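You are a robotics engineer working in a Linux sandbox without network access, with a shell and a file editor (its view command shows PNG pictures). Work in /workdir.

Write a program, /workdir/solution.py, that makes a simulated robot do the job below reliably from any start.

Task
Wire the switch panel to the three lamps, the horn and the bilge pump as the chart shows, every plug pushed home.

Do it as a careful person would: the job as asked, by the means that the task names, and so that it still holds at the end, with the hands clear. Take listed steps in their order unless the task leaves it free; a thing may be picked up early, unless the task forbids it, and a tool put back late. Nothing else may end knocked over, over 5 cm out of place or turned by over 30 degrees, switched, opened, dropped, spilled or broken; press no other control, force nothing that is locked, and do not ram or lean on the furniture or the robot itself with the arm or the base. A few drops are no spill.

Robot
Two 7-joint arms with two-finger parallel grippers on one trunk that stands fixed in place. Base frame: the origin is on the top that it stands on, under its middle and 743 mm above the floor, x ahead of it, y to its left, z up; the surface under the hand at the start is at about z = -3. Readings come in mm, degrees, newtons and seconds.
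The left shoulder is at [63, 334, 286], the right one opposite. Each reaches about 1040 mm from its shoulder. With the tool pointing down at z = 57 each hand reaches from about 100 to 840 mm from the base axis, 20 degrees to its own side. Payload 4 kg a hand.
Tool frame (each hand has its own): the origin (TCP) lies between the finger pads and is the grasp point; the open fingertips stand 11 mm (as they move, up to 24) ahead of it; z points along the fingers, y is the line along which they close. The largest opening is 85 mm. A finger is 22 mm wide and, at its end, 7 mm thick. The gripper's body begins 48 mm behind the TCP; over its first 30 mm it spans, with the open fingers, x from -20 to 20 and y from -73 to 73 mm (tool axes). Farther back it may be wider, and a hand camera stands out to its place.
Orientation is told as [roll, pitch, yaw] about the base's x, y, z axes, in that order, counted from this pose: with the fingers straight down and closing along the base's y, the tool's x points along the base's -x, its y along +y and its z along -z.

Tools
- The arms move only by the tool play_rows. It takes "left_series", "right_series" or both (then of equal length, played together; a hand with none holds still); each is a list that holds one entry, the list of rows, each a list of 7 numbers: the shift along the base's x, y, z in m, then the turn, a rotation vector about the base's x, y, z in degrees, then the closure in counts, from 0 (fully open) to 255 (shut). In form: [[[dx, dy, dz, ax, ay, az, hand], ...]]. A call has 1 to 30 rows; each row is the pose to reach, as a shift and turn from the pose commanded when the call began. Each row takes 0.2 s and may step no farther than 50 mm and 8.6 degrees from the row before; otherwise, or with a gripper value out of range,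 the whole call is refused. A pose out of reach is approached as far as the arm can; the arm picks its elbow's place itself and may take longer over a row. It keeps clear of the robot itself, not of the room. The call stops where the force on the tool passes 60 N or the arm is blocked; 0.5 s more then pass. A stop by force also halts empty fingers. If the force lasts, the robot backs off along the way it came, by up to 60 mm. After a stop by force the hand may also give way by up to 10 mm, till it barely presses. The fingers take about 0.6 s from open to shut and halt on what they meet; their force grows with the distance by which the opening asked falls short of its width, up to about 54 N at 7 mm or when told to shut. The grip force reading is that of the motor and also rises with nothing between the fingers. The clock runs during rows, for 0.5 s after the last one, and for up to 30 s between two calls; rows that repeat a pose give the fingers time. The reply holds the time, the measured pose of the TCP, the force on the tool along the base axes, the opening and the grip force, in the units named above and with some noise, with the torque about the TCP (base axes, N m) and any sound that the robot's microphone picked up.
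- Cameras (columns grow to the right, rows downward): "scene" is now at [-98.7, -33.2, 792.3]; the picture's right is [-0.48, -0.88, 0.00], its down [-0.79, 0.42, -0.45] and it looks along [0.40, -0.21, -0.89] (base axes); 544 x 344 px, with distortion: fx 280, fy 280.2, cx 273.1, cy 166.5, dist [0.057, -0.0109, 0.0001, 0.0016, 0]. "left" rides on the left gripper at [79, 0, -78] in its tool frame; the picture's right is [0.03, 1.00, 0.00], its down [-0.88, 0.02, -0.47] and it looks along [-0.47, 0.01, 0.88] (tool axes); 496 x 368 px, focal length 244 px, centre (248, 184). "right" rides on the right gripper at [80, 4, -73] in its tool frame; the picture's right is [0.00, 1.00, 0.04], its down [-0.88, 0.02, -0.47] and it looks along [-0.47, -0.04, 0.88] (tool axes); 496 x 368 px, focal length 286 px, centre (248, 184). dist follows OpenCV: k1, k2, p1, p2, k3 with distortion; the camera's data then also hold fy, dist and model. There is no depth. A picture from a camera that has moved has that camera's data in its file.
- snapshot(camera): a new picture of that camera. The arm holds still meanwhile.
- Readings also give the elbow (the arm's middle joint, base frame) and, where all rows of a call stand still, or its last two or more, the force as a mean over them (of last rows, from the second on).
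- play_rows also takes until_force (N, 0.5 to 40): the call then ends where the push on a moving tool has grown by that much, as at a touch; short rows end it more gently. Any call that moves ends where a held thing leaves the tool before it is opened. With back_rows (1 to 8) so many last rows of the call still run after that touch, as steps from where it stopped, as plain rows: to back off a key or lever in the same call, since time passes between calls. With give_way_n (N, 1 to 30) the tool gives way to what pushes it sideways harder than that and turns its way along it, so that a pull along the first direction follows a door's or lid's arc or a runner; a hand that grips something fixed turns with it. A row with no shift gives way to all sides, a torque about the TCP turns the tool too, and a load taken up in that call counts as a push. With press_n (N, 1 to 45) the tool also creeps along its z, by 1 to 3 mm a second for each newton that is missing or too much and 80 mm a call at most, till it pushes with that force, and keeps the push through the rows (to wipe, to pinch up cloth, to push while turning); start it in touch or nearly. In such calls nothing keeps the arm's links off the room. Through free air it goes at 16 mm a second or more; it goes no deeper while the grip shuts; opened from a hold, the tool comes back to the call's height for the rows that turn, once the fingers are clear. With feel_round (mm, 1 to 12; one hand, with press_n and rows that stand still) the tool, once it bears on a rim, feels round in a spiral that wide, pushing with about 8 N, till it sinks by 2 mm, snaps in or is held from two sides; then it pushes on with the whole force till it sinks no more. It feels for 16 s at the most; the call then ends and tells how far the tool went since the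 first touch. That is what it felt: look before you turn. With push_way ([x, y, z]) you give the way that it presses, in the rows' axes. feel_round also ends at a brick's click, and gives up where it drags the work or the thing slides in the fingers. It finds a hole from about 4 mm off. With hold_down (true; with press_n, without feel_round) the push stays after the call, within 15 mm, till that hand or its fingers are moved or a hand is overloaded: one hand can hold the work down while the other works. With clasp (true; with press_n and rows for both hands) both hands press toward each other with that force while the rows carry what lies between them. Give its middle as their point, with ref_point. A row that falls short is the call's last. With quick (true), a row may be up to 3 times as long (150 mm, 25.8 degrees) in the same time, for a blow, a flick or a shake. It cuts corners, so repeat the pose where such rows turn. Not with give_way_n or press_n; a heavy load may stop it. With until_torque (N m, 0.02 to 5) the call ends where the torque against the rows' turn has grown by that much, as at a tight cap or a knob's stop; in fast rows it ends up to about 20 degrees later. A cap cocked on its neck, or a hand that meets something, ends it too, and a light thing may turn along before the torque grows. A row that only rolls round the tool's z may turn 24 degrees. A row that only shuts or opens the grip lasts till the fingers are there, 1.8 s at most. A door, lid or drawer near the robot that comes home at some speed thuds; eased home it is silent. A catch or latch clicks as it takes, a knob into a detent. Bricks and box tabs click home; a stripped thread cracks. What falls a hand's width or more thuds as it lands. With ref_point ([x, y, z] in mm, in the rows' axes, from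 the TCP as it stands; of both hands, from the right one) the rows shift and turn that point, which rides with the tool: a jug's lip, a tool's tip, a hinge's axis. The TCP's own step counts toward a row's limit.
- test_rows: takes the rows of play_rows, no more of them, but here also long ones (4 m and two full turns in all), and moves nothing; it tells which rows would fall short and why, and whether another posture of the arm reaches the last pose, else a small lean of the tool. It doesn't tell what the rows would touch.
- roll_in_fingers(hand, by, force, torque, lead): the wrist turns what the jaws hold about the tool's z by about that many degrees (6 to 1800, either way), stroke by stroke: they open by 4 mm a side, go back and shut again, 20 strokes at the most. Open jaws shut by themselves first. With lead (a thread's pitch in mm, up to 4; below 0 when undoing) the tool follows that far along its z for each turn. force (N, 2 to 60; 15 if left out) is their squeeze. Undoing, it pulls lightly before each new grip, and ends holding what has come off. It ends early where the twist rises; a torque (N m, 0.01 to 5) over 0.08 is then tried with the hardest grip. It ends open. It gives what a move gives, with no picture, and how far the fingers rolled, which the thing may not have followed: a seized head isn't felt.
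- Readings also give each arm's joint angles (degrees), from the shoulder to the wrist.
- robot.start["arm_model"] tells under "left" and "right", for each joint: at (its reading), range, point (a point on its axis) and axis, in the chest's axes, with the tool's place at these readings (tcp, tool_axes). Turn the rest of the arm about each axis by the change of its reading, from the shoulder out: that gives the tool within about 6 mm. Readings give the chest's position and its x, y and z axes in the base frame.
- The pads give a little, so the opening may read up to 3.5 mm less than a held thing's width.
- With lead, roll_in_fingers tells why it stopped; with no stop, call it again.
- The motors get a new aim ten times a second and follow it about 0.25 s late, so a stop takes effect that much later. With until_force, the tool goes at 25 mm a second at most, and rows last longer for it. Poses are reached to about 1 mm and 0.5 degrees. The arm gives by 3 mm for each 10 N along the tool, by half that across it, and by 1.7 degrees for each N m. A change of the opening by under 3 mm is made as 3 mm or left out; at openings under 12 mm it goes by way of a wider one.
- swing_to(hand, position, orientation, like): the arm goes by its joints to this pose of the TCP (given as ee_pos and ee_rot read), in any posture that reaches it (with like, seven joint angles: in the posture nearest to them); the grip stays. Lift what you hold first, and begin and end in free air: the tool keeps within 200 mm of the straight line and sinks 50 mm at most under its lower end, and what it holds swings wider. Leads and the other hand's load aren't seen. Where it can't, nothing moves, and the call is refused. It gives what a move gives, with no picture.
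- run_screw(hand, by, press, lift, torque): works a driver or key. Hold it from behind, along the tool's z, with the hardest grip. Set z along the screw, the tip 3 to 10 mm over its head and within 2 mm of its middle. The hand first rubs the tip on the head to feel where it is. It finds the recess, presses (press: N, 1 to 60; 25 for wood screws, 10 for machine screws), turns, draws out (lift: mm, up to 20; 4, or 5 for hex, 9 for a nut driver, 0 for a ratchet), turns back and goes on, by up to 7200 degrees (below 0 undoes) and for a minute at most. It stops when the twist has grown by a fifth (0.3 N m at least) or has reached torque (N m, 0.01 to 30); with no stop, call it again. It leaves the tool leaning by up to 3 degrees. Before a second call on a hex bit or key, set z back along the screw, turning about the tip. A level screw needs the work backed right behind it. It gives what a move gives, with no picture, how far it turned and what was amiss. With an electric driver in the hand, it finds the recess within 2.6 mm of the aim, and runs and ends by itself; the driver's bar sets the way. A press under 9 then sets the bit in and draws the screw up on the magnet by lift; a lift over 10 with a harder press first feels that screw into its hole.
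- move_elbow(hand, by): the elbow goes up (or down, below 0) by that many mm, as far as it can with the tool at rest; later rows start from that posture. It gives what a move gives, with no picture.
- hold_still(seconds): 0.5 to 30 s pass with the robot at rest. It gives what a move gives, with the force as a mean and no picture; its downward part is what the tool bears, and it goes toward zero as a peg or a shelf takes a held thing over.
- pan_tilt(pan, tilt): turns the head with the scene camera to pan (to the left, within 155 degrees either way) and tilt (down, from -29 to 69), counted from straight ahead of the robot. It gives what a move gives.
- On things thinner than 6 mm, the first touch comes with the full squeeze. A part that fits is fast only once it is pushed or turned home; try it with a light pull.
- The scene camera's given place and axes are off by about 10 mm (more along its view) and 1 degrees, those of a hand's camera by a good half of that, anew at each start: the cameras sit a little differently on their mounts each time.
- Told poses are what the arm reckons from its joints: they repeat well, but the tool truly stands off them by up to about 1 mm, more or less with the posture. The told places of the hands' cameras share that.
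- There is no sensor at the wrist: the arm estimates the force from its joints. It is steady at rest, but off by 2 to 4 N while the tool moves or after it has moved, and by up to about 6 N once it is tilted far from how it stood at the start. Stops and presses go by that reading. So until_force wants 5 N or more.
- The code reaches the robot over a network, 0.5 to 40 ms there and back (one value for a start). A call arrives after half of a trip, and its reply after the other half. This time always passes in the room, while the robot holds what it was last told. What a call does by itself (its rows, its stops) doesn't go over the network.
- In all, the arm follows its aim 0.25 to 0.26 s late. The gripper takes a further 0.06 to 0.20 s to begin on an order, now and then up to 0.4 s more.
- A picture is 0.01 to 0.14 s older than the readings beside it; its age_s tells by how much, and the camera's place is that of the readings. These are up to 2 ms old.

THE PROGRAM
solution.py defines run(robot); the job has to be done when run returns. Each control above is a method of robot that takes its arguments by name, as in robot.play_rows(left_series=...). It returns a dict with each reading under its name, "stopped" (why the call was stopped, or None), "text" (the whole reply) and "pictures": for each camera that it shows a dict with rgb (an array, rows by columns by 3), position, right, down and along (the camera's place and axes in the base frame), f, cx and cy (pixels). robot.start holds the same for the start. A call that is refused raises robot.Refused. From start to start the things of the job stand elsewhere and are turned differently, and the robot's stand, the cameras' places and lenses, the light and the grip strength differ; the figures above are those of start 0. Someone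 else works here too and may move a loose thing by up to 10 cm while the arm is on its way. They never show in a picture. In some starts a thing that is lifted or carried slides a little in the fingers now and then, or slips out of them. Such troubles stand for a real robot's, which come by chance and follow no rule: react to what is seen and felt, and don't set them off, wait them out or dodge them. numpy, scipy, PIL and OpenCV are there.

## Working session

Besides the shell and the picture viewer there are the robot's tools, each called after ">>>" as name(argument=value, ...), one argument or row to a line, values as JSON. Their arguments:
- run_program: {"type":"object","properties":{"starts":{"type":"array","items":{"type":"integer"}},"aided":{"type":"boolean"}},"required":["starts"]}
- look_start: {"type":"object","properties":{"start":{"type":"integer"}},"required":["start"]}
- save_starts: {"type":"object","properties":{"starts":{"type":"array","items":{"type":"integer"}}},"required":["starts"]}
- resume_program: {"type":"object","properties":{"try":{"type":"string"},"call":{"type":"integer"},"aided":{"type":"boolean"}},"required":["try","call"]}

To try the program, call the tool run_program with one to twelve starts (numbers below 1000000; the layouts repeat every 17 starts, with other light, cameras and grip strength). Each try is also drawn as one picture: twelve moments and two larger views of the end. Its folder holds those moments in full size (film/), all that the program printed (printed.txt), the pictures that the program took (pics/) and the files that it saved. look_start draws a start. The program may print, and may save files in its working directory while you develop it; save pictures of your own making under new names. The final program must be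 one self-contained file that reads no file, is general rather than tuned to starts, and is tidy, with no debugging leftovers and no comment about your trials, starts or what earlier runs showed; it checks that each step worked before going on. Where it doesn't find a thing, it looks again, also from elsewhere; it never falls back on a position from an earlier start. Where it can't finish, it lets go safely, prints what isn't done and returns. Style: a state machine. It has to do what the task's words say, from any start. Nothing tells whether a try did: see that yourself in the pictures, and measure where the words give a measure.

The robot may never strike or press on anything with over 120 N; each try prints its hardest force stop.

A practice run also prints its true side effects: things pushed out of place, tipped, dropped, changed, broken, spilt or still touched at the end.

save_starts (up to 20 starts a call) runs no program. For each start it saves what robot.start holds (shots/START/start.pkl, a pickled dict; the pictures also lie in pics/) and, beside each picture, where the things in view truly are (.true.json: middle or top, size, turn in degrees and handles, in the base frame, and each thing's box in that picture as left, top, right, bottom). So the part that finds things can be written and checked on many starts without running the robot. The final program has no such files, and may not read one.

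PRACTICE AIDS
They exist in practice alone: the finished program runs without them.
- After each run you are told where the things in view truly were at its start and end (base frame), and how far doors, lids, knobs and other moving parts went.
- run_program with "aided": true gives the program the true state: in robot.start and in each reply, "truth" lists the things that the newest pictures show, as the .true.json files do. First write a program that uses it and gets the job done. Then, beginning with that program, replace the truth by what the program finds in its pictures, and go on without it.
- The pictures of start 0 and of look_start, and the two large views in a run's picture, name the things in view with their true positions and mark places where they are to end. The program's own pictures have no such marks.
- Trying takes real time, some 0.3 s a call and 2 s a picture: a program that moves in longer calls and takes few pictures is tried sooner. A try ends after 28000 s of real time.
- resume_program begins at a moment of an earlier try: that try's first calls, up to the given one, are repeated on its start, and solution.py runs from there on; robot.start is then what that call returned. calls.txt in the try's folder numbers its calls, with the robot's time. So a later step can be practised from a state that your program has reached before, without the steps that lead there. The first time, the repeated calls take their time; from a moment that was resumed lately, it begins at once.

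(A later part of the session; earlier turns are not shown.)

```bash
cd /workdir && cat src/00_head* src/10_geo* src/20_arm*
```

```text
"""Wire the switch panel to the lamps, the horn and the bilge pump as the chart shows.

Units are mm, degrees, newtons and seconds. The board frame has its origin on the table under
the middle of the panel's front face, x into the sockets, y to the left and z up.
"""
import enum
import functools
import itertools
from dataclasses import dataclass, field, replace

import cv2
import numpy as np
from scipy import ndimage, optimize
from scipy.sparse import csgraph
from scipy.spatial import cKDTree, distance_matrix
from scipy.spatial.transform import Rotation

HANDS = ("left", "right")
COLOURS = ("red", "yellow", "white", "brown", "green")


class Trouble(Exception):
    """A step did not work."""


# ---------------------------------------------------------------------------- geometry

TOOL_DOWN = np.diag([-1.0, 1.0, -1.0])
UP = np.array([0.0, 0.0, 1.0])


def turn(axes, *angles):
    return Rotation.from_euler(axes, angles if len(angles) > 1 else angles[0], degrees=True).as_matrix()


def tool_axes(heading, roll=0.0, pitch=0.0):
    """Tool orientation for a plug along `heading`: rolled about the plug, pitched about the pads."""
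    return turn("ZXY", heading, roll, pitch) @ TOOL_DOWN


def wrap(angle):
    return (np.asarray(angle) + 180.0) % 360.0 - 180.0


def along(heading):
    return np.array([np.cos(np.radians(heading)), np.sin(np.radians(heading)), 0.0])


def heading_of(vector):
    return float(np.degrees(np.arctan2(vector[1], vector[0])))


def angle_between(axes_a, axes_b):
    return float(np.degrees(Rotation.from_matrix(axes_a @ axes_b.T).magnitude()))


def box(xs, ys, zs):
    return np.array(list(itertools.product(xs, ys, zs)), float)


def lattice(origin, row_step, column_step, rows, columns):
    """Points of a flat grid in space, rows by columns by 3."""
    return (np.asarray(origin, float) + np.arange(rows)[:, None, None] * np.asarray(row_step)
            + np.arange(columns)[None, :, None] * np.asarray(column_step))


def ramp(value, zero, one):
    return np.clip((value - zero) / (one - zero), 0.0, 1.0)


def fill_hull(canvas, pixels, value, smooth=False):
    hull = cv2.convexHull(np.round(np.clip(pixels, -8000, 8000) * 16).astype(np.int32))
    cv2.fillConvexPoly(canvas, hull, value, cv2.LINE_AA if smooth else cv2.LINE_8, 4)


def climb(score, start, steps, halvings):
    """Pattern search for the highest score; returns the best parameters and their score."""
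    best, steps = np.array(start, float), np.array(steps, float)
    top = score(best)
    for _ in range(halvings):
        for _ in range(12):
            before = top
            for index, sign in itertools.product(np.flatnonzero(steps), (1, -1)):
                trial = best.copy()
                trial[index] += sign * steps[index]
                value = score(trial)
                if value > top:
                    best, top = trial, value
            if top == before:
                break
        steps /= 2
    return best, top


@dataclass
class View:
    """A picture with its camera; the columns of `axes` are its right, down and along."""
    rgb: np.ndarray
    position: np.ndarray
    axes: np.ndarray
    focal: np.ndarray
    centre: np.ndarray
    dist: np.ndarray
    hand: str = None
    tcp: np.ndarray = None
    tool: np.ndarray = None
    gap: float = None

    @classmethod
    def of(cls, picture, **more):
        axes = np.column_stack([picture[key] for key in ("right", "down", "along")])
        return cls(np.ascontiguousarray(picture["rgb"], np.uint8), np.array(picture["position"], float), axes,
                   np.array([picture["f"], picture.get("fy", picture["f"])], float),
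                   np.array([picture["cx"], picture["cy"]], float) - 0.5,
                   np.array(picture.get("dist", np.zeros(5)), float), **more)

    def corrected(self, mount):
        """This view with the camera shifted and turned on its bracket by `mount` (tool axes)."""
        twist = Rotation.from_rotvec(self.tool @ mount[3:], degrees=True).as_matrix()
        return replace(self, position=self.position + self.tool @ mount[:3], axes=twist @ self.axes)

    def depth(self, points):
        return (points - self.position) @ self.axes[:, 2]

    def project(self, points):
        local = (points - self.position) @ self.axes
        flat = local[..., :2] / np.maximum(local[..., 2:], 1.0)
        if self.dist.any():
            k1, k2, p1, p2, k3 = self.dist
            x, y = flat[..., 0], flat[..., 1]
            r2 = np.minimum(x * x + y * y, 3.0)
            gain = 1 + r2 * (k1 + r2 * (k2 + r2 * k3))
            flat = np.stack([x * gain + 2 * p1 * x * y + p2 * (r2 + 2 * x * x),
                             y * gain + 2 * p2 * x * y + p1 * (r2 + 2 * y * y)], -1)
        return flat * self.focal + self.centre

    def sample(self, image, points, outside=0.0):
        """Values of `image` (in this view's pixels) at a grid of points in space."""
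        pixels = self.project(points).astype(np.float32).reshape(-1, points.shape[-2], 2)
        values = cv2.remap(image, pixels[..., 0], pixels[..., 1], cv2.INTER_LINEAR,
                           borderMode=cv2.BORDER_CONSTANT, borderValue=(outside,) * 4)
        return values.reshape(points.shape[:-1] + image.shape[2:])

    def outline(self, solids):
        """Mask of the pixels covered by convex solids, each given by its corners."""
        canvas = np.zeros(self.rgb.shape[:2], np.uint8)
        for corners in solids:
            depth = self.depth(corners)
            ahead = depth > 10
            if not ahead.any():
                continue
            near, far = corners[~ahead][:, None], corners[ahead][None]
            share = (10 - depth[~ahead][:, None]) / (depth[ahead][None] - depth[~ahead][:, None])
            cut = (near + share[..., None] * (far - near)).reshape(-1, 3)
            fill_hull(canvas, self.project(np.vstack([corners[ahead], cut])), 1)
        return canvas > 0


# ---------------------------------------------------------------------------- the arms

SHOULDERS = {"left": np.array([60.0, 330.0, 286.0]), "right": np.array([60.0, -330.0, 286.0])}
UPPER_ARM, FOREARM, WRIST_TO_TCP = 421.0, 314.4, 309.6
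WRIST_RANGE = (262.0, 715.0)
FULL_GAP = 85.0
ELBOW_OUT = 55.0


def finger_reach(gap):
    """How far the fingertips stand ahead of the TCP at this opening."""
    return float(np.interp(gap, (0, 15, 31, 52, 68, 85), (24.4, 24.4, 23.6, 20.8, 16.9, 11.0)))


def gripper_solids(tcp, tool, gap, margin=0.0):
    """The fingers and the gripper's body as convex solids."""
    half, tip = gap / 2, finger_reach(gap) + margin
    solids = [box((-38, 38), (-45, 45), (-140, -48 + margin))]
    for side in (-1, 1):
        def level(width, inner, outer, z):
            return box((-width - margin, width + margin), (side * (inner - margin), side * (outer + margin)), (z,))
        solids.append(np.vstack([level(11, half, half + 7, tip), level(11, half, half + 14, tip - 38)]))
        solids.append(np.vstack([level(14, half, half + 30, tip - 37), level(19, half / 3, 66, -72)]))
    return [tcp + corners @ tool.T for corners in solids]


def behind_fingers(view, margin):
    """The pixels of a hand camera's view that its own fingers hide."""
    return view.outline(gripper_solids(view.tcp, view.tool, view.gap, margin)[1:])


def robot_solids(readings):
    """The mast and both arms as generous convex solids."""
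    ball = np.vstack([np.eye(3), -np.eye(3), box(*[(-0.6, 0.6)] * 3)])
    limbs = [(np.zeros(3), 200 * UP, 80), (np.array([-30.0, 0.0, 0.0]), np.array([-600.0, 0.0, 0.0]), 150)]
    for hand in HANDS:
        shoulder, elbow = SHOULDERS[hand], np.array(readings[hand + "_elbow"])
        tcp = np.array(readings[hand + "_ee_pos"])
        ahead = (turn("xyz", *readings[hand + "_ee_rot"]) @ TOOL_DOWN)[:, 2]
        wrist = tcp - WRIST_TO_TCP * ahead
        limbs += [(shoulder * (1, 1, 0), shoulder, 85), (shoulder, elbow, 65), (elbow, wrist, 60),
                  (wrist, tcp, 55), (tcp - 150 * ahead, tcp - 40 * ahead, 100)]
    return [np.vstack([a + radius * ball, b + radius * ball]) for a, b, radius in limbs]


def wrist_distance(hand, position, tool):
    return float(np.linalg.norm(position - WRIST_TO_TCP * tool[:, 2] - SHOULDERS[hand]))


def elbow_circle(wrist):
    """The circle on which the elbow can lie, from the shoulder: its middle, its top and its left."""
    distance = np.linalg.norm(wrist)
    line = wrist / distance
    foot = min((UPPER_ARM ** 2 - FOREARM ** 2 + distance ** 2) / (2 * distance), UPPER_ARM - 1)
    top = UP - line * line[2]
    top *= np.sqrt(UPPER_ARM ** 2 - foot ** 2) / np.linalg.norm(top)
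    return line * foot, top, np.cross(top, line)


def swivel_of(hand, readings):
    """How far the elbow is swung outward from its highest place."""
    tool = turn("xyz", *readings[hand + "_ee_rot"]) @ TOOL_DOWN
    _, top, left = elbow_circle(readings[hand + "_ee_pos"] - WRIST_TO_TCP * tool[:, 2] - SHOULDERS[hand])
    elbow = readings[hand + "_elbow"] - SHOULDERS[hand]
    return heading_of((elbow @ top, elbow @ left * np.sign(SHOULDERS[hand][1])))


def joints_for(hand, position, tool):
    """Approximate joint angles for a pose, with the elbow swung out and the wrist flipped."""
    if hand == "right":
        mirror = np.diag([1.0, -1.0, 1.0])
        position, tool = mirror @ position, mirror @ tool @ mirror
    wrist = position - WRIST_TO_TCP * tool[:, 2] - SHOULDERS["left"]
    middle, top, left = elbow_circle(wrist)
    elbow = middle + along(ELBOW_OUT)[:2] @ (top, left)
    q1, q2 = heading_of(elbow), np.degrees(np.arccos(elbow[2] / UPPER_ARM))
    forearm = turn("ZY", q1, q2).T @ (wrist - elbow)
    q3, q4 = heading_of(forearm), np.degrees(np.arccos(forearm[2] / np.linalg.norm(forearm)))
    rest = (turn("ZY", q1, q2) @ turn("ZY", q3, q4)).T @ tool
    q5, q6 = heading_of(rest[:, 2]), np.degrees(np.arccos(np.clip(rest[2, 2], -1, 1)))
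    q7 = heading_of((rest[2, 0], -rest[2, 1]))
    return wrap([-q1, q2, q3, q4, q5 + 180, -q6, q7 + 180])


@dataclass
class Pose:
    position: np.ndarray
    heading: float
    roll: float = 0.0
    pitch: float = 0.0

    @property
    def axes(self):
        return tool_axes(self.heading, self.roll, self.pitch)

    def shifted(self, by):
        return replace(self, position=self.position + by)

    def at_height(self, z):
        return replace(self, position=np.array([*self.position[:2], z]))


class Rig:
    """The robot and its latest readings."""

    def __init__(self, robot):
        self.robot = robot
        self.readings = dict(robot.start)
        self.sounds = ""

    def call(self, control, **arguments):
        try:
            reply = getattr(self.robot, control)(**arguments)
        except self.robot.Refused as refusal:
            raise Trouble(f"{control} was refused: {refusal}") from refusal
        if "clock" in reply:
            self.readings = reply
        self.sounds += str(reply.get("heard", ""))
        trace_call(control, arguments, reply)  # DEBUG
        return reply

    def look_from_head(self):
        return View.of(self.call("snapshot", camera="scene")["pictures"]["scene"])

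    def turn_head(self, target):
        line = target - np.array(self.robot.start["pictures"]["scene"]["position"])
        tilt = np.degrees(np.arctan2(-line[2], np.linalg.norm(line[:2])))
        self.call("pan_tilt", pan=heading_of(line), tilt=float(min(tilt, 68.0)))


class Arm:
    """One arm with its gripper and hand camera."""

    def __init__(self, rig, hand):
        self.rig, self.hand = rig, hand
        self.side = 1.0 if hand == "left" else -1.0
        self.shoulder = SHOULDERS[hand]
        self.asked_gap = FULL_GAP
        self.aim_position, self.aim_axes = self.position, self.axes
        self.pose = self.measured_pose()
        self.camera_place = (rig.robot.start["pictures"][hand]["position"] - self.position) @ self.axes

    def reading(self, name):
        return np.array(self.rig.readings[f"{self.hand}_{name}"], float)

    @property
    def position(self):
        return self.reading("ee_pos")

    @property
    def axes(self):
        return turn("xyz", *self.reading("ee_rot")) @ TOOL_DOWN

    @property
    def gap(self):
        return float(self.reading("finger_gap"))

    @property
    def force(self):
        return self.reading("contact_force")

    @property
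    def flipped(self):
        return self.reading("joint angles")[5] < 0

    def measured_pose(self, near_heading=0.0):
        heading, roll, pitch = Rotation.from_matrix(self.axes @ TOOL_DOWN).as_euler("ZXY", degrees=True)
        return Pose(self.position, near_heading + float(wrap(heading - near_heading)), roll, pitch)

    def wound(self, pose):
        """The same pose with its heading counted within the wrist's turning range."""
        middle = heading_of(pose.position - self.shoulder) - 25 * self.side
        return replace(pose, heading=middle + float(wrap(pose.heading - middle)))

    def reaches(self, pose):
        """Whether the wrist is in range and the hand and its camera clear the mast and both arm bases."""
        axes = pose.axes
        if not WRIST_RANGE[0] <= wrist_distance(self.hand, pose.position, axes) <= WRIST_RANGE[1]:
            return False
        rim = pose.position + np.array([(0, 50, -70), (0, -50, -70), (90, 0, -80), (55, 45, -165),
                                        (55, -45, -165), (-40, 0, -150)]) @ axes.T
        posts = np.array([SHOULDERS["left"][:2], SHOULDERS["right"][:2], (0.0, 0.0)])
        return np.linalg.norm(rim[:, None, :2] - posts, axis=-1).min() > 85

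    def leaned(self, pose):
        """The pose's axes, leaned just enough about the TCP to keep the wrist in range."""
        axes = pose.axes
        for _ in range(45):
            distance = wrist_distance(self.hand, pose.position, axes)
            missing = np.clip(distance, *WRIST_RANGE) - distance
            if abs(missing) < 0.2:
                break
            pivot = np.cross(pose.position - self.shoulder, axes[:, 2])
            angle = np.clip(missing / WRIST_TO_TCP, -0.02, 0.02)
            axes = Rotation.from_rotvec(pivot / np.linalg.norm(pivot) * angle).as_matrix() @ axes
        return axes

    def viewpoint(self, target, distance, heading, roll, pitch, off_axis):
        """A pose within reach, near these angles, whose camera sees `target` at `off_axis` from the tool's z."""
        sight = self.camera_place + distance * turn("y", -off_axis)[:, 2]
        changes = itertools.product((0, -20, 20, -40, 40), range(-42, 43, 6), range(-20, 21, 10))
        for change in sorted(changes, key=lambda change: np.linalg.norm(change)):
            angles = np.add((heading, roll, pitch), change)
            pose = Pose(target - tool_axes(*angles) @ sight, *angles)
            if self.reaches(pose):
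                return pose
        raise Trouble(f"the {self.hand} hand cannot look at that place")

    def route(self, poses, step, turn_step=7.0):
        """Steps of at most one row each through the poses, as (pose, axes)."""
        steps, last, last_axes = [], self.pose, self.aim_axes
        for pose in map(self.wound, poses):
            start = np.array([*last.position, last.heading, last.roll, last.pitch])
            change = np.array([*pose.position, pose.heading, pose.roll, pose.pitch]) - start
            count = int(np.ceil(max(np.linalg.norm(change[:3]) / step, np.linalg.norm(change[3:]) / turn_step, 1)))
            for share in np.arange(1, count + 1) / count:
                values = start + share * change
                last = Pose(values[:3], *values[3:])
                swing = Rotation.from_matrix(self.leaned(last) @ last_axes.T).as_rotvec(degrees=True)
                parts = max(int(np.ceil(np.linalg.norm(swing) / 8.2)), 1)
                before = steps[-1][0].position if steps else self.pose.position
                for part in np.arange(1, parts + 1) / parts:
                    axes = Rotation.from_rotvec(swing * part, degrees=True).as_matrix() @ last_axes
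                    steps.append((replace(last, position=before + part * (last.position - before)), axes))
                last_axes = steps[-1][1]
        return steps

    def series(self, steps):
        counts = 255 if self.asked_gap <= 0 else int(np.clip(round((85.4 - self.asked_gap) / 0.336), 0, 255))
        rows = [[*((pose.position - self.aim_position) / 1000).tolist(),
                 *Rotation.from_matrix(axes @ self.aim_axes.T).as_rotvec(degrees=True).tolist(), counts]
                for pose, axes in steps]
        return {self.hand + "_series": [rows]}

    def play(self, steps, **options):
        """Play up to 30 rows; True if the last one was reached with no stop."""
        reply = self.rig.call("play_rows", **self.series(steps), **options)
        self.pose, self.aim_axes = steps[-1]
        self.aim_position = self.pose.position
        if reply.get("stopped") or "out of reach" in reply["text"]:
            nearest = min(steps, key=lambda step: np.linalg.norm(step[0].position - self.position)
                          + angle_between(step[1], self.axes))[0]
            self.take_measured_pose(nearest.heading)
            return False
        return True

    def take_measured_pose(self, near_heading):
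        self.pose, self.aim_position, self.aim_axes = self.measured_pose(near_heading), self.position, self.axes

    def move(self, *poses, gap=None, step=40.0, **options):
        """Go through the poses; True if the last one was reached."""
        self.asked_gap = self.asked_gap if gap is None else gap
        steps, rows = self.route(poses, step), min(int(320 / step), 30)
        for first in range(0, len(steps), rows):
            if first:
                self.mind_elbow()
            if not self.play(steps[first:first + rows], **options):
                return False
        # Stops leave the robot's aim slightly off the one kept here; the readings pull it back.
        miss = self.position - self.aim_position
        share = 1.0 if np.linalg.norm(miss) > 3 and np.linalg.norm(self.force) < 5 else 0.35
        twist = Rotation.from_matrix(self.axes @ self.aim_axes.T).as_rotvec()
        self.aim_position = self.aim_position + share * miss
        self.aim_axes = Rotation.from_rotvec(share * twist).as_matrix() @ self.aim_axes
        return np.linalg.norm(miss) < 6

    def go(self, *poses, **options):
        if not self.move(*poses, **options):
            raise Trouble(f"the {self.hand} hand did not get there")

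    def travel(self, pose, floor, gap=None):
        """Go to a pose through free air, no lower than `floor` on the way across."""
        self.mind_elbow()
        way = [end.at_height(floor) for end in (self.pose, pose) if end.position[2] < floor]
        self.go(*way, pose, gap=gap)

    @property
    def strained(self):
        """Whether the arm has left the posture in which it reaches the whole table."""
        return not (self.flipped and 20 < swivel_of(self.hand, self.rig.readings) < 115)

    def mind_elbow(self):
        """Keep the elbow swung out, where all joints of the flipped wrist are far from their ends."""
        swivel = swivel_of(self.hand, self.rig.readings)
        if self.flipped and abs(swivel - ELBOW_OUT) > 16:
            _, top, _ = elbow_circle(self.position - WRIST_TO_TCP * self.axes[:, 2] - self.shoulder)
            by = top[2] * (along(ELBOW_OUT)[0] - along(swivel)[0])
            if abs(by) > 15 and swivel > 0:
                self.rig.call("move_elbow", hand=self.hand, by=float(by))

    def nudge(self, *shifts, toward=None):
        """Shift the aim through these offsets, turning it by what the tool's measured axes lack of `toward`."""
        lack = Rotation.from_matrix((self.axes if toward is None else toward) @ self.axes.T).as_rotvec(degrees=True)
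        axes = Rotation.from_rotvec(np.clip(lack, -4.5, 4.5), degrees=True).as_matrix() @ self.aim_axes
        return self.play([(replace(self.pose, position=self.aim_position + shift), axes) for shift in shifts])

    def pivot(self, point, axes):
        """Turn the tool about a point until it has these axes."""
        swing = Rotation.from_matrix(axes @ self.axes.T).as_rotvec()
        turns = Rotation.from_rotvec(np.linspace(0.25, 1, 4)[:, None] * swing).as_matrix()
        self.play([(replace(self.pose, position=point + part @ (self.aim_position - point)), part @ self.aim_axes)
                   for part in turns])

    def feel_round(self, way):
        """Press what is held this way and let it feel for a hole."""
        self.play([(replace(self.pose, position=self.aim_position), self.aim_axes)] * 11,
                  press_n=26, feel_round=7, push_way=way.tolist())
        self.take_measured_pose(self.pose.heading)

    def withdraw(self, distance):
        """Draw the fingers back along their length, giving way to any cord that has caught on them."""
        top = self.pose.shifted(-distance * self.axes[:, 2])
        for limit in (10, 10, 15, 25, 40):
            before = self.force
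            if self.move(top, step=15.0, until_force=limit):
                return
            start = self.position
            self.move(self.pose.shifted(45 * along(heading_of(self.force - before))), step=15.0, until_force=15)
            top = top.shifted(self.position - start + 25 * UP)
        raise Trouble(f"the {self.hand} hand is caught")

    def relax(self):
        """Bring the aim back to where the tool is, so that it presses no more."""
        pose = self.measured_pose(self.pose.heading)
        halfway = Rotation.from_matrix([self.aim_axes, self.axes]).mean().as_matrix()
        self.play([(replace(pose, position=(self.aim_position + self.position) / 2), halfway), (pose, self.axes)])

    def set_gap(self, gap):
        self.asked_gap = gap
        self.nudge(np.zeros(3), np.zeros(3))

    def swing(self, pose):
        """Go to a pose with the wrist flipped, so that it turns freely either way about plugs that point outward."""
        axes = pose.axes
        self.rig.call("swing_to", hand=self.hand, position=pose.position.tolist(),
                      orientation=Rotation.from_matrix(axes @ TOOL_DOWN).as_euler("xyz", degrees=True).tolist(),
                      like=joints_for(self.hand, pose.position, axes).tolist())
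        self.take_measured_pose(self.wound(pose).heading)

    def look(self):
        picture = self.rig.call("snapshot", camera=self.hand)["pictures"][self.hand]
        return View.of(picture, hand=self.hand, tcp=self.position, tool=self.axes, gap=self.gap)
```

```bash
cd /workdir && cat src/30* src/35* src/40* src/50*
```

```text
# ---------------------------------------------------------------------------- the board

# The board's nominal shape; its place, its heading and the size of its blocks are measured.
PANEL_SOCKETS = (96.0, 48.0, 0.0, -48.0, -96.0)
DEVICE_SOCKETS = (375.0, 285.0, 195.0, -195.0, -290.0)
BLOCKS = [(0.0, 122.0)] + [(y, 32.0) for y in DEVICE_SOCKETS]
BLOCK_DEPTH, BLOCK_TOP, SOCKET_HEIGHT, RING_RADIUS = 104.0, 56.5, 36.4, 3.3
PLANK = ((-11.0, 115.0), (-350.0, 438.0), (0.0, 11.0))


@dataclass
class Board:
    origin: np.ndarray
    heading: float
    scale: float = 1.0
    offsets: np.ndarray = field(default_factory=lambda: np.zeros((len(PANEL_SOCKETS + DEVICE_SOCKETS), 3)))

    def world(self, points):
        return self.origin + np.asarray(points, float) @ turn("z", self.heading).T

    def local(self, points):
        return (np.asarray(points, float) - self.origin) @ turn("z", self.heading)

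    def part(self, corners, y):
        """Where a part of nominal size is when it stands at `y` along the board."""
        return self.world(corners * self.scale + (0, y, 0))

    def socket_ys(self):
        return np.append(self.scale * np.array(PANEL_SOCKETS), DEVICE_SOCKETS)

    def sockets(self):
        return self.world([(0, y, self.scale * SOCKET_HEIGHT) for y in self.socket_ys()] + self.offsets)

    def blocks(self):
        return np.array([self.part(box((0, BLOCK_DEPTH), (-half, half), (PLANK[2][1], BLOCK_TOP)), y)
                         for y, half in BLOCKS])

    def labels(self):
        return np.array([self.part(box((9, 18), (-19, 19), (BLOCK_TOP,)), y) for y in self.socket_ys()])

    def fittings(self):
        return np.array([self.part(box((42, 96), (-25, 25), (BLOCK_TOP, 112)), y) for y in DEVICE_SOCKETS])

    def plank(self, margin=0.0):
        return self.world(box(*[(low - margin, high + margin) for low, high in PLANK[:2]], PLANK[2]))


def board_guesses(view, shade, seen, count=4):
    """Places of long dark bars on the table, as (x, y, heading) of either front."""
    cell, size = 8.0, 240
    middle = np.array([400.0, 0.0, 40.0])
    pattern = np.full((26, 104), -1.0, np.float32)
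    pattern[5:21, 7:97] = 1.0
    pattern -= pattern.mean()
    dark = (ramp(shade, 0.8, 0.5) * 2 - 1).astype(np.float32) * seen
    found = []
    for heading in np.arange(-90.0, 90.0, 2.5):
        ahead, left = along(heading) * cell, along(heading + 90) * cell
        grid = lattice(middle - (ahead + left) * size / 2, ahead, left, size, size)
        match = cv2.filter2D(view.sample(dark, grid), -1, pattern, borderType=cv2.BORDER_CONSTANT)
        match[np.linalg.norm(grid - middle, axis=-1) > 500] = -np.inf
        best = np.unravel_index(np.argmax(match), match.shape)
        found.append((match[best], grid[best], heading))
    bars = []
    for _, centre, heading in sorted(found, key=lambda item: -item[0]):
        if all(np.linalg.norm(centre - c) > 90 or abs(wrap(2 * (heading - h))) > 30 for c, h in bars):
            bars.append((centre, heading))
    return [(*(centre - 50 * along(front) - 46 * along(front + 90))[:2], front)
            for centre, heading in bars[:count] for front in (heading, float(wrap(heading + 180)))]


def find_board(view, readings):
    """The board's rough pose from a scene picture, or None."""
    seen = ~view.outline(robot_solids(readings))
    red = cv2.GaussianBlur(view.rgb[..., 0].astype(np.float32), (0, 0), 0.7)
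    table = view.outline([box((120, 500), (-250, 250), (0,))]) & seen
    if table.sum() < 200:
        return None
    shade = red / np.percentile(red[table], 60)
    dark = ramp(shade, 0.9, 0.45)
    plain = (np.abs(shade - cv2.blur(shade, (7, 7))) < 0.05) & (shade > 0.65)
    lettering = np.minimum(cv2.morphologyEx(shade, cv2.MORPH_TOPHAT, np.ones((7, 7), np.uint8)), 0.4) / 0.4
    tint = view.rgb / np.median(view.rgb[table], axis=0)
    vivid = np.ptp(tint, axis=-1) > 0.4 * tint.max(axis=-1) + 0.1

    def board_at(p):
        return Board(np.array([p[0], p[1], -5.0]), p[2], p[3])

    def likeness(p, zone):
        board, canvas = board_at(p), np.zeros(shade.shape, np.uint8)
        for pixels in view.project(board.blocks()):
            fill_hull(canvas, pixels, 255, smooth=True)
        for pixels in (*view.project(board.fittings()), *view.project(board.labels())):
            fill_hull(canvas, pixels, 110, smooth=True)
        model = canvas[zone].astype(float)
        return np.corrcoef(model, dark[zone])[0, 1] - 2 * (p[3] - 1) ** 2 if model.std() > 0 else -1.0

    results = []
    for guess in board_guesses(view, shade, seen):
        rough = board_at((*guess, 1.0))
        zone = view.outline([rough.world(box((-50, 135), (-420, 510), (0, BLOCK_TOP)))]) & seen
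        front = view.outline([rough.world(box((-260, -50), (-200, 280), (0,)))]) & seen
        if zone.sum() > 500 and front.sum() > 200 and dark[zone].std() > 0:
            best, score = climb(lambda p: likeness(p, zone), (*guess, 1.0), (12, 12, 2, 0.03), 4)
            labels = view.outline(board_at(best).labels()) & seen
            lettered = lettering[labels].sum() / (labels.sum() + 40)
            leads = min(vivid[front].mean(), 0.02) / 0.02
            results.append((score + plain[front].mean() + lettered + 0.3 * leads, score, best))
    if not results:
        return None
    _, score, best = max(results, key=lambda item: item[0])
    DEBUG['board'] = sorted([(round(a, 2), round(b, 2)) for a, b, _ in results])[::-1][:3]  # DEBUG
    return board_at(best) if score > 0.55 else None


# ---------------------------------------------------------------------------- the sockets

def find_rings(view, board):
    """Socket rings in the plane of the board's faces, as rows of (y, z, likeness) in the board frame."""
    step, top, left = 0.5, 85.0, 460.0
    grid = board.world(lattice((0, left, top), (0, 0, -step), (0, -step, 0), 180, 1660))
    grey = view.rgb.mean(axis=-1, dtype=np.float32)
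    light = np.percentile(grey, 75)
    grey[behind_fingers(view, 2.0)] = 255
    face = cv2.GaussianBlur(view.sample(grey, grid, 255.0), (0, 0), 0.8)
    radius = np.hypot(*np.mgrid[-15:16, -15:16]) * step
    match = np.zeros(face.shape, np.float32)
    for size in RING_RADIUS * np.array([0.9, 1.05, 1.2]):
        ring = 1.2 * np.exp(-((radius - size) / 0.9) ** 2) - ramp(radius, size - 0.3, size - 1.6)
        match[15:-15, 15:-15] = np.maximum(
            match[15:-15, 15:-15], cv2.matchTemplate(face, ring.astype(np.float32), cv2.TM_CCOEFF_NORMED))
    window = np.ones((25, 25), np.uint8)
    brightest = cv2.dilate(cv2.blur(face, (5, 5)), window)
    match[brightest > 0.6 * light + 0.4 * np.minimum(cv2.medianBlur(face.astype(np.uint8), 25), light)] = 0  # Lettering.
    rings = []
    for row, column in np.argwhere((match == cv2.dilate(match, window)) & (match > 0.5)):
        weight = np.maximum(match[row - 3:row + 4, column - 3:column + 4] - 0.6 * match[row, column], 0)
        down, right = np.array(ndimage.center_of_mass(weight)) - 3 + (row, column)
        rings.append((left - right * step, top - down * step, match[row, column]))
    return np.reshape(rings, (-1, 3))


def sight_sockets(view, board, slack):
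    """The pixels of the sockets in a view, by socket; all of them may lie `slack` off their expected places."""
    rings = find_rings(view, board)
    best, top = {}, 0.0
    for stretch in 1 + np.linspace(-1, 1, 11) * slack / 240:
        misses = rings[None, :, :2] - board.local(board.sockets())[:, None, 1:] * (stretch, 1)
        for shift in misses[np.linalg.norm(misses, axis=-1) < slack]:
            distance = np.linalg.norm((misses - shift) / (4 + slack / 6, 3 + slack / 10), axis=-1)
            pairs = {socket: row.argmin() for socket, row in enumerate(distance) if row.min() < 1}
            score = sum(1 - 0.2 * distance[pair] for pair in pairs.items()) - 0.3 * np.linalg.norm(shift) / slack
            if score > top:
                best, top = pairs, score
    return {socket: view.project(board.world((0, *rings[ring, :2]))) for socket, ring in best.items()}


def first_sighting(view, rough):
    """The pixels of the sockets in a view of the panel, for a board whose place is only roughly known."""
    panel = set(range(len(PANEL_SOCKETS)))
    boards = [replace(rough, origin=rough.world((depth, 0, 0))) for depth in (0, -20, 20, -40, 40, -60)]
    for pixels in (sight_sockets(view, board, 60) for board in boards):
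        if panel <= set(pixels):
            return {socket: pixels[socket] for socket in panel}
    raise Trouble("the panel's sockets are not where they were expected")


def adjust(rough, sightings):
    """Fit the board and the hand cameras' mounts to the sightings, each an uncorrected view with its pixels.

    Returns the board, the mounts by hand and the typical miss in pixels.
    """
    offsets = [(0.1, 0.3, 0.1)] * len(PANEL_SOCKETS) + [(0.7, 2.0, 0.7)] * len(DEVICE_SOCKETS)
    spread = np.concatenate([(25, 25, 10, 3, 0.06), np.ravel(offsets), np.tile((6, 6, 9, 0.6, 0.6, 0.6), 2),
                             np.tile((0.3, 0.3, 0.3, 0.05, 0.05, 0.05), len(sightings))])

    def unpack(unit):
        pose, shifts, cameras = np.split(unit * spread, (5, 5 + rough.offsets.size))
        board = Board(rough.origin + pose[:3], rough.heading + pose[3], rough.scale + pose[4], shifts.reshape(-1, 3))
        cameras = cameras.reshape(-1, 6)
        return board, dict(zip(HANDS, cameras)), cameras[2:]

    def misses(unit):
        board, mounts, wobbles = unpack(unit)
        sockets = board.sockets()
        return np.concatenate([view.corrected(mounts[view.hand] + wobble).project(sockets[list(pixels)])
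                               - list(pixels.values()) for (view, pixels), wobble in zip(sightings, wobbles)]).ravel()

    def residuals(unit):
        miss = misses(unit) / 0.25
        return np.concatenate([miss / (1 + (miss / 3) ** 2) ** 0.25, unit])

    unit = optimize.least_squares(residuals, np.zeros(len(spread)), method="lm", ftol=1e-4).x
    DEBUG['wobble'] = unpack(unit)[2]  # DEBUG
    return (*unpack(unit)[:2], float(np.sqrt(np.mean(misses(unit) ** 2))))


# ---------------------------------------------------------------------------- the chart

# Colours as logarithms of (red / green, blue / green) under neutral light.
TINTS = {"red": (1.0, -0.1), "yellow": (0.1, -1.3), "white": (0.0, 0.0), "brown": (0.4, -0.3), "green": (-0.8, -0.45)}
# About where the chart's column of names stands in the board frame, and how steeply the chart rises.
CHART_NAMES, CHART_LEAN = np.array([210.0, 180.0, 145.0]), 55.0
SAME_WORD = 0.66  # The least correlation between two prints of one word.


def tint_of(rgb):
    return np.log((rgb[..., ::2] + 0.02) / (rgb[..., 1:2] + 0.02))


def word_shape(patch):
    """The bright lettering of a patch, cropped to its extent, as a vector of unit length."""
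    ink = ramp(patch, *np.percentile(patch, (25, 97)) + (0, 1e-3)).astype(np.float32)
    rows, columns = np.nonzero(ink > 0.5)
    if len(rows) < 20:
        raise Trouble("a label cannot be read")
    (top, bottom), (left, right) = np.percentile(rows, (2, 98)), np.percentile(columns, (1, 99))
    grid = np.meshgrid(np.linspace(top, bottom, 12), np.linspace(left, right, 64), indexing="ij")
    shape = ndimage.gaussian_filter(ndimage.map_coordinates(ink, grid, order=1), 1.0).ravel()
    return (shape - shape.mean()) / (shape.std() * np.sqrt(shape.size) + 1e-6)


def dark_plates(sheet, level):
    """The chart's dark name plates from the top down, each as its middle, its width vector and its height."""
    grey = sheet.max(axis=-1)
    parts, count = ndimage.label(ndimage.binary_opening(ndimage.binary_fill_holes(grey < level), np.ones((15, 15))))
    plates = []
    for number in range(1, count + 1):
        middle, (width, height), angle = cv2.minAreaRect(np.argwhere(parts == number)[:, ::-1].astype(np.float32))
        if width < height:
            width, height, angle = height, width, angle - 90
        ground, letters = np.percentile(grey[parts == number], (30, 92))
        if 50 < width < 105 and 1.7 < width / height < 2.9 and ground < 0.6 and letters > ground + 0.2:
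            plates.append((np.array(middle), width * along(wrap(2 * angle) / 2)[:2], height))
    column = np.median([middle[0] for middle, _, _ in plates] or [0])
    return [plate for plate in plates if abs(plate[0][0] - column) < 35]


def read_chart(view, board):
    """For each lead's colour, the shape of the circuit's name that the chart joins to it."""
    down = turn("y", -CHART_LEAN) @ (-1, 0, 0)
    corner = CHART_NAMES - 180 * down + (0, 200, 0)
    grid = board.world(lattice(corner, down, (0, -1, 0), 360, 520))
    sheet = view.sample(view.rgb, grid)
    sheet = sheet / (np.percentile(sheet[120:240, 250:420].reshape(-1, 3), 70, axis=0) + 1)
    sheet[view.sample(behind_fingers(view, 1.0).astype(np.float32), grid) > 0.5] = 1.0
    readings = (dark_plates(sheet, level) for level in (0.62, 0.68, 0.56, 0.74, 0.5))
    plates = next((plates for plates in readings if len(plates) == len(COLOURS)), None)
    if plates is None:
        raise Trouble("the chart's rows are not all in view")
    upright = plates[-1][0] - plates[0][0]
    upright /= np.linalg.norm(upright)

    def patch(image, plate, rights, downs):
        middle, width, height = plate
        pixels = (middle + rights[None, :, None] * width + downs[:, None, None] * height * upright).astype(np.float32)
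        return cv2.remap(image, pixels[..., 0], pixels[..., 1], cv2.INTER_LINEAR)

    grey = sheet.mean(axis=-1)
    names = [word_shape(patch(grey, plate, np.linspace(-0.46, 0.46, 140), np.linspace(-0.38, 0.38, 50)))
             for plate in plates]
    strips = [patch(sheet, plate, np.linspace(0.6, 0.9, 20), np.linspace(-0.4, 0.4, 25)) for plate in plates]
    tints = [max(tint_of(np.median(strip, axis=1)), key=np.linalg.norm) for strip in strips]
    misfit = np.linalg.norm(np.array([TINTS[colour] for colour in COLOURS])[:, None] - tints, axis=-1)
    order, rows = optimize.linear_sum_assignment(misfit)
    DEBUG['tints'] = np.array(tints)  # DEBUG
    if (misfit.argmin(axis=0)[rows] != order).any():
        raise Trouble("the chart's colours cannot be told apart")
    return {colour: names[row] for colour, row in zip(COLOURS, rows)}


def read_labels(views, board):
    """The shape of the name over each socket, from the view that shows it best."""
    names = []
    for index, y in enumerate(board.socket_ys()):
        half = 23.0 if index < len(PANEL_SOCKETS) else 29.0
        grid = board.part(lattice((24, half, BLOCK_TOP), (-0.33, 0, 0), (0, -0.33, 0), 63, int(6 * half)), y)
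        patches = []
        for view in views:
            grey = view.rgb.mean(axis=-1, dtype=np.float32)
            grey[behind_fingers(view, 1.0)] = np.nan
            patch = view.sample(grey, grid, np.nan)
            if np.isfinite(patch).all():
                spans = view.project(grid[(1, 0), (0, 1)]) - view.project(grid[0, 0])
                patches.append((-np.linalg.svd(spans, compute_uv=False)[-1], patch))
        if not patches:
            raise Trouble("a socket's label is hidden")
        names.append(word_shape(min(patches, key=lambda item: item[0])[1]))
        DEBUG.setdefault('labels', []).append(min(patches, key=lambda item: item[0])[1])  # DEBUG
    return np.array(names)


def wiring_from(chart, labels):
    """For each lead's colour, its socket on the panel and its socket on a device."""
    likeness = np.array([chart[colour] for colour in COLOURS]) @ labels.T
    count = len(PANEL_SOCKETS)
    panel, device = (optimize.linear_sum_assignment(-part)[1] for part in np.split(likeness, [count], axis=1))
    DEBUG['likeness'] = likeness  # DEBUG
    sockets = np.column_stack([panel, device + count])
    if np.take_along_axis(likeness, sockets, axis=1).min() < SAME_WORD:
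        raise Trouble("the chart's names do not match the sockets' labels")
    return dict(zip(COLOURS, map(tuple, sockets.tolist())))


# ---------------------------------------------------------------------------- the leads

# A plug at its nominal size. Its frame has its origin in the body's middle and x along the pin.
BODY_END, BODY_HALF, PIN_END, BOOT_END, CORD_RADIUS = 14.0, 7.7, 24.0, -25.0, 2.5
# For each colour, the range of its hue and the vividness at which it begins to count and counts in full.
HUES = {"red": ((-16, 30), (0.2, 0.6)), "brown": ((-58, -16), (0.14, 0.34)), "yellow": ((-112, -58), (0.25, 0.75)),
        "green": ((-175, -115), (0.18, 0.5))}
BODY_MAPS = {colour: "bright" if colour == "white" else colour for colour in COLOURS}


class Sight:
    """A hand camera's view, sorted into maps of the leads' colours and of what is dark; NaN where hidden."""

    def __init__(self, view, board, hidden_value=np.nan):
        self.view = view
        rgb = cv2.GaussianBlur(view.rgb.astype(np.float32), (0, 0), 0.6)
        hidden = behind_fingers(view, 0.5)
        on_board = view.outline([board.world(box((PLANK[0][0] - 1, 600), PLANK[1], PLANK[2])), *board.blocks()])
        table = view.outline([board.world(box((-300, -20), (-340, 430), (0,)))]) & ~hidden
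        rgb /= np.median(rgb[table if table.sum() > 500 else ~hidden], axis=0)
        tint = tint_of(rgb)
        vividness = np.linalg.norm(tint, axis=-1) * ramp(rgb.max(axis=-1), 0.25, 0.45)
        hue = np.degrees(np.arctan2(tint[..., 1], tint[..., 0]))
        hue += 20 * np.minimum(vividness, 1) ** 2 * (np.abs(hue + 30) < 20)  # Brown is never as vivid as red.
        grey = rgb.mean(axis=-1)
        bare = ((vividness < 0.13) & (grey > 0.55) & ~hidden & ~on_board).astype(np.float32)
        around = (cv2.blur(grey * bare, (45, 45)) + 1e-3) / (cv2.blur(bare, (45, 45)) + 1e-3)
        window = 2 * int(min(28 * view.focal[0] / (view.position[2] - board.origin[2]), 60)) + 1
        level = cv2.medianBlur(np.clip(160 * np.where(bare > 0, grey, around), 1, 255).astype(np.uint8), window)
        shade = grey * 160 / level
        maps = {colour: (low < hue) * (hue <= high) * ramp(vividness, *span)
                for colour, ((low, high), span) in HUES.items()}
        ridge = cv2.morphologyEx(cv2.GaussianBlur(shade, (0, 0), 0.6), cv2.MORPH_TOPHAT, np.ones((9, 9)))
        thin_line = cv2.dilate(ramp(ridge, 0.04, 0.1) * ramp(shade, 1.0, 1.06), np.ones((2, 2)))
        maps["bright"] = ramp(shade, 1.09, 1.25) * ramp(vividness, 0.24, 0.12)
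        maps["white"] = np.maximum(maps["bright"], thin_line * ramp(vividness, 0.24, 0.12))
        taken = np.max([*maps.values(), 2 * cv2.blur(maps["bright"] ** 2, (3, 3))], axis=0)
        maps["taken"] = np.where(on_board, np.nan, taken)
        maps["dark"] = ramp(shade, 0.7, 0.48) * ramp(vividness, 0.5, 0.25)
        self.maps = {name: np.where(hidden, hidden_value, image).astype(np.float32) for name, image in maps.items()}

    def at(self, name, points):
        return self.view.sample(self.maps[name], points, np.nan)


@dataclass
class Plug:
    colour: str
    position: np.ndarray
    heading: float
    pitch: float = 0.0
    likeness: float = 0.0

    @property
    def frame(self):
        return turn("ZY", self.heading, self.pitch)

    @property
    def boot(self):
        return self.position + BOOT_END * self.frame[:, 0]

    def world(self, points):
        return self.position + points @ self.frame.T

    def solids(self, half):
        """The body, this wide to either side, and the line of its pin and boot, as generous convex solids."""
        return [self.world(box((-18, 18), (-half, half), (-half, half))), self.world(box((-36, 28), (-6, 6), (-6, 6)))]

    def surface(self):
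        """Points on the body's edges and along the boot and the pin."""
        body = box(np.linspace(-BODY_END, BODY_END, 9), (-BODY_HALF, BODY_HALF), (-BODY_HALF, BODY_HALF))
        return self.world(np.vstack([body, box(np.linspace(BOOT_END, PIN_END, 13), (-3, 3), (0,))]))


def seat(board, colour, socket):
    """A plug as it stands when it is home in this socket."""
    return Plug(colour, board.sockets()[socket] - BODY_END * board.scale * along(board.heading), board.heading)


def sits_in(board, plug, socket):
    """Whether a plug is so near to its seat that its pin is in the hole."""
    return np.linalg.norm(seat(board, plug.colour, socket).position - plug.position) < 12


def is_missing(sights, plug):
    """Whether sights show the place of a plug and none of them shows its colour there."""
    top = plug.world(box((-8, -4, 0, 4, 8), (-3, 0, 3), (BODY_HALF,)))[None]
    return np.fmax.reduce([sight.at(BODY_MAPS[plug.colour], top).mean() for sight in sights]) < 0.2


def plug_likeness(sights, colour, positions, frames, scale):
    """How well a plug at each of these poses explains the sights that show it whole, from 0 to 1."""
    body = BODY_MAPS[colour]
    steps = np.linspace(-3.5, 3.5, 8)
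    weights = -steps * np.exp(-steps ** 2 / 6)
    weights /= weights.clip(0).sum()
    rim = np.vstack([box((-10, -5, 0, 5, 10), (-BODY_HALF, BODY_HALF), (7,)), box((BODY_END,), (-4.5, 4.5), (7,)),
                     box((-BODY_END,), (-1.5, 1.5), (6,))])
    outward = np.where(np.abs(rim[:, :1]) == BODY_END, np.sign(rim) * (1, 0, 0), np.sign(rim) * (0, 1, 0))
    top, stub = box((-9, -3, 3, 9), (-4, 0, 4), (BODY_HALF,)), box((-28, -32), (-6.5, 0, 6.5), (1,))
    boot = box((-18.5, -20, -21.5), (-1, 1), (2,))
    total, count = np.zeros(len(positions)), np.zeros(len(positions))

    def at(sight, name, points):
        return sight.at(name, positions[:, None] + scale * points @ frames.transpose(0, 2, 1))

    for sight in sights:
        camera = ((sight.view.position - positions)[:, None] @ frames)[:, 0]
        edges = np.repeat(rim[None], len(positions), axis=0)
        if colour != "white":  # Only the top of a white plug stands out from the table.
            edges[:, :-2, 2] *= np.where(((camera[:, None] - rim) * outward).sum(axis=-1) > 0, -1, 1)[:, :-2]
        across = (edges[:, :, None] + steps[:, None] * outward[:, None]).reshape(len(positions), -1, 3)
        contrast = at(sight, body, across).reshape(len(positions), -1, len(steps)) @ weights
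        cord = at(sight, colour, stub).reshape(-1, 2, 3).mean(axis=1)
        likeness = (0.4 * contrast.mean(axis=1) + 0.25 * at(sight, body, top).mean(axis=1)
                    + 0.25 * at(sight, "dark", boot).mean(axis=1) + 0.1 * (cord.max(axis=1) - 2 * cord.min(axis=1)))
        weight = np.isfinite(likeness) / (camera ** 2).sum(axis=-1)
        total, count = total + weight * np.nan_to_num(likeness), count + weight
    return total / (count + 1e-12)


def fit_plug(sights, board, guess, steps=(2.0, 2.0, 2.0, 8.0, 6.0)):
    """The plug's pose near a guess; it lies flat on the table unless the sights show otherwise."""
    rest = board.origin[2] + BODY_HALF * board.scale

    def plug_at(p):
        return replace(guess, position=guess.position + turn("z", guess.heading) @ p[:3],
                       heading=guess.heading + p[3], pitch=guess.pitch + p[4])

    def score(p):
        plug = plug_at(p)
        lift, tilt = plug.position[2] - rest, abs(np.sin(np.radians(plug.pitch))) * BODY_END
        return (plug_likeness(sights, plug.colour, plug.position[None], plug.frame[None], board.scale)[0]
                - 0.03 * np.tanh(abs(lift) / 3) - 0.03 * np.tanh(tilt / 3) - 0.05 * max(tilt - lift, 0))

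    best, likeness = climb(score, np.zeros(5), steps, 4)
    return replace(plug_at(best), likeness=likeness)


def fit_cord(sight, guess):
    """A piece of cord, given in the form of a plug, shifted sideways to where a close sight shows it."""
    sides = np.arange(-9.0, 10.0)
    profile = np.nan_to_num(sight.at(guess.colour, guess.world(box((-6, 0, 6), sides, (0,))).reshape(3, -1, 3)))
    side = np.clip((profile * sides).sum() / (profile.sum() + 1), -4, 4)
    return replace(guess, position=guess.position + side * guess.frame[:, 1], likeness=min(profile.sum() / 6, 1))


class Survey:
    """What several sights show of the table before the board."""

    def __init__(self, sights, board, seated):
        self.sights, self.board = sights, board
        self.plugs = [plug for colour in COLOURS for plug in self.find_plugs(colour, seated)]

    def agreed(self, name, points, unseen=0.0, without=()):
        """The least value of a map among the nearer sights that show each point clear of the solids `without`."""
        values = np.array([sight.at(name, points) for sight in self.sights])
        away = np.array([np.linalg.norm((points - sight.view.position)[..., :2], axis=-1) for sight in self.sights])
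        values[away > np.where(np.isnan(values), np.inf, away).min(axis=0) + 190] = np.nan
        for sight, value in zip(self.sights, values) if len(without) else ():
            value[sight.view.sample(sight.view.outline(without).astype(np.float32), points) > 0.5] = np.nan
        return np.nan_to_num(np.fmin.reduce(values), nan=unseen)

    def layer(self, height, cell=2.0):
        return self.board.world(lattice((-14, 540, height), (-cell, 0, 0), (0, -cell, 0),
                                        int(380 / cell), int(1000 / cell)))

    def find_plugs(self, colour, seated):
        """The loose plugs of a colour; `seated` holds the plugs that are known to be in sockets."""
        known = [plug for plug in seated if plug.colour == colour]
        middles = []
        for height in BODY_HALF + np.array([0.0, 7.0, 15.0, 22.0, 29.0]) if len(known) < 2 else ():
            grid = self.layer(height)
            filled = cv2.blur(self.agreed(BODY_MAPS[colour], grid + (BODY_HALF - 1) * UP), (5, 5))
            middles += list(grid[filled > 0.7][::1 if height == BODY_HALF else 3])
        if not middles:
            return []
        middles = np.array(middles[::1 + len(middles) // 1000])
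        headings = np.tile(np.arange(0.0, 360.0, 15.0), len(middles))
        middles = np.repeat(middles, 24, axis=0)
        scores = plug_likeness(self.sights, colour, middles, turn("z", headings), self.board.scale)
        scores -= 0.08 * (self.board.local(middles)[:, 2] > BODY_HALF + 1)
        found = []

        def unexplained(points):
            bodies = [plug.solids(BODY_HALF + 1)[0] for plug in known + found]
            return self.agreed(BODY_MAPS[colour], points[None] + (BODY_HALF - 1) * UP, without=bodies)[0] > 0.4

        for _ in range(4):
            scores *= unexplained(middles)
            best = scores.argmax()
            if scores[best] < 0.4 or len(known + found) == 2:
                break
            scores[np.linalg.norm(middles - middles[best], axis=-1) < 10] = 0
            plug = max((fit_plug(self.sights, self.board, Plug(colour, middles[best], headings[best] + about))
                        for about in (0, 180)), key=lambda fit: fit.likeness)
            if plug.likeness > 0.55 and unexplained(plug.world(box((-8, 0, 8), (0,), (0,)))).sum() > 1:
                found.append(plug)
        return found
```

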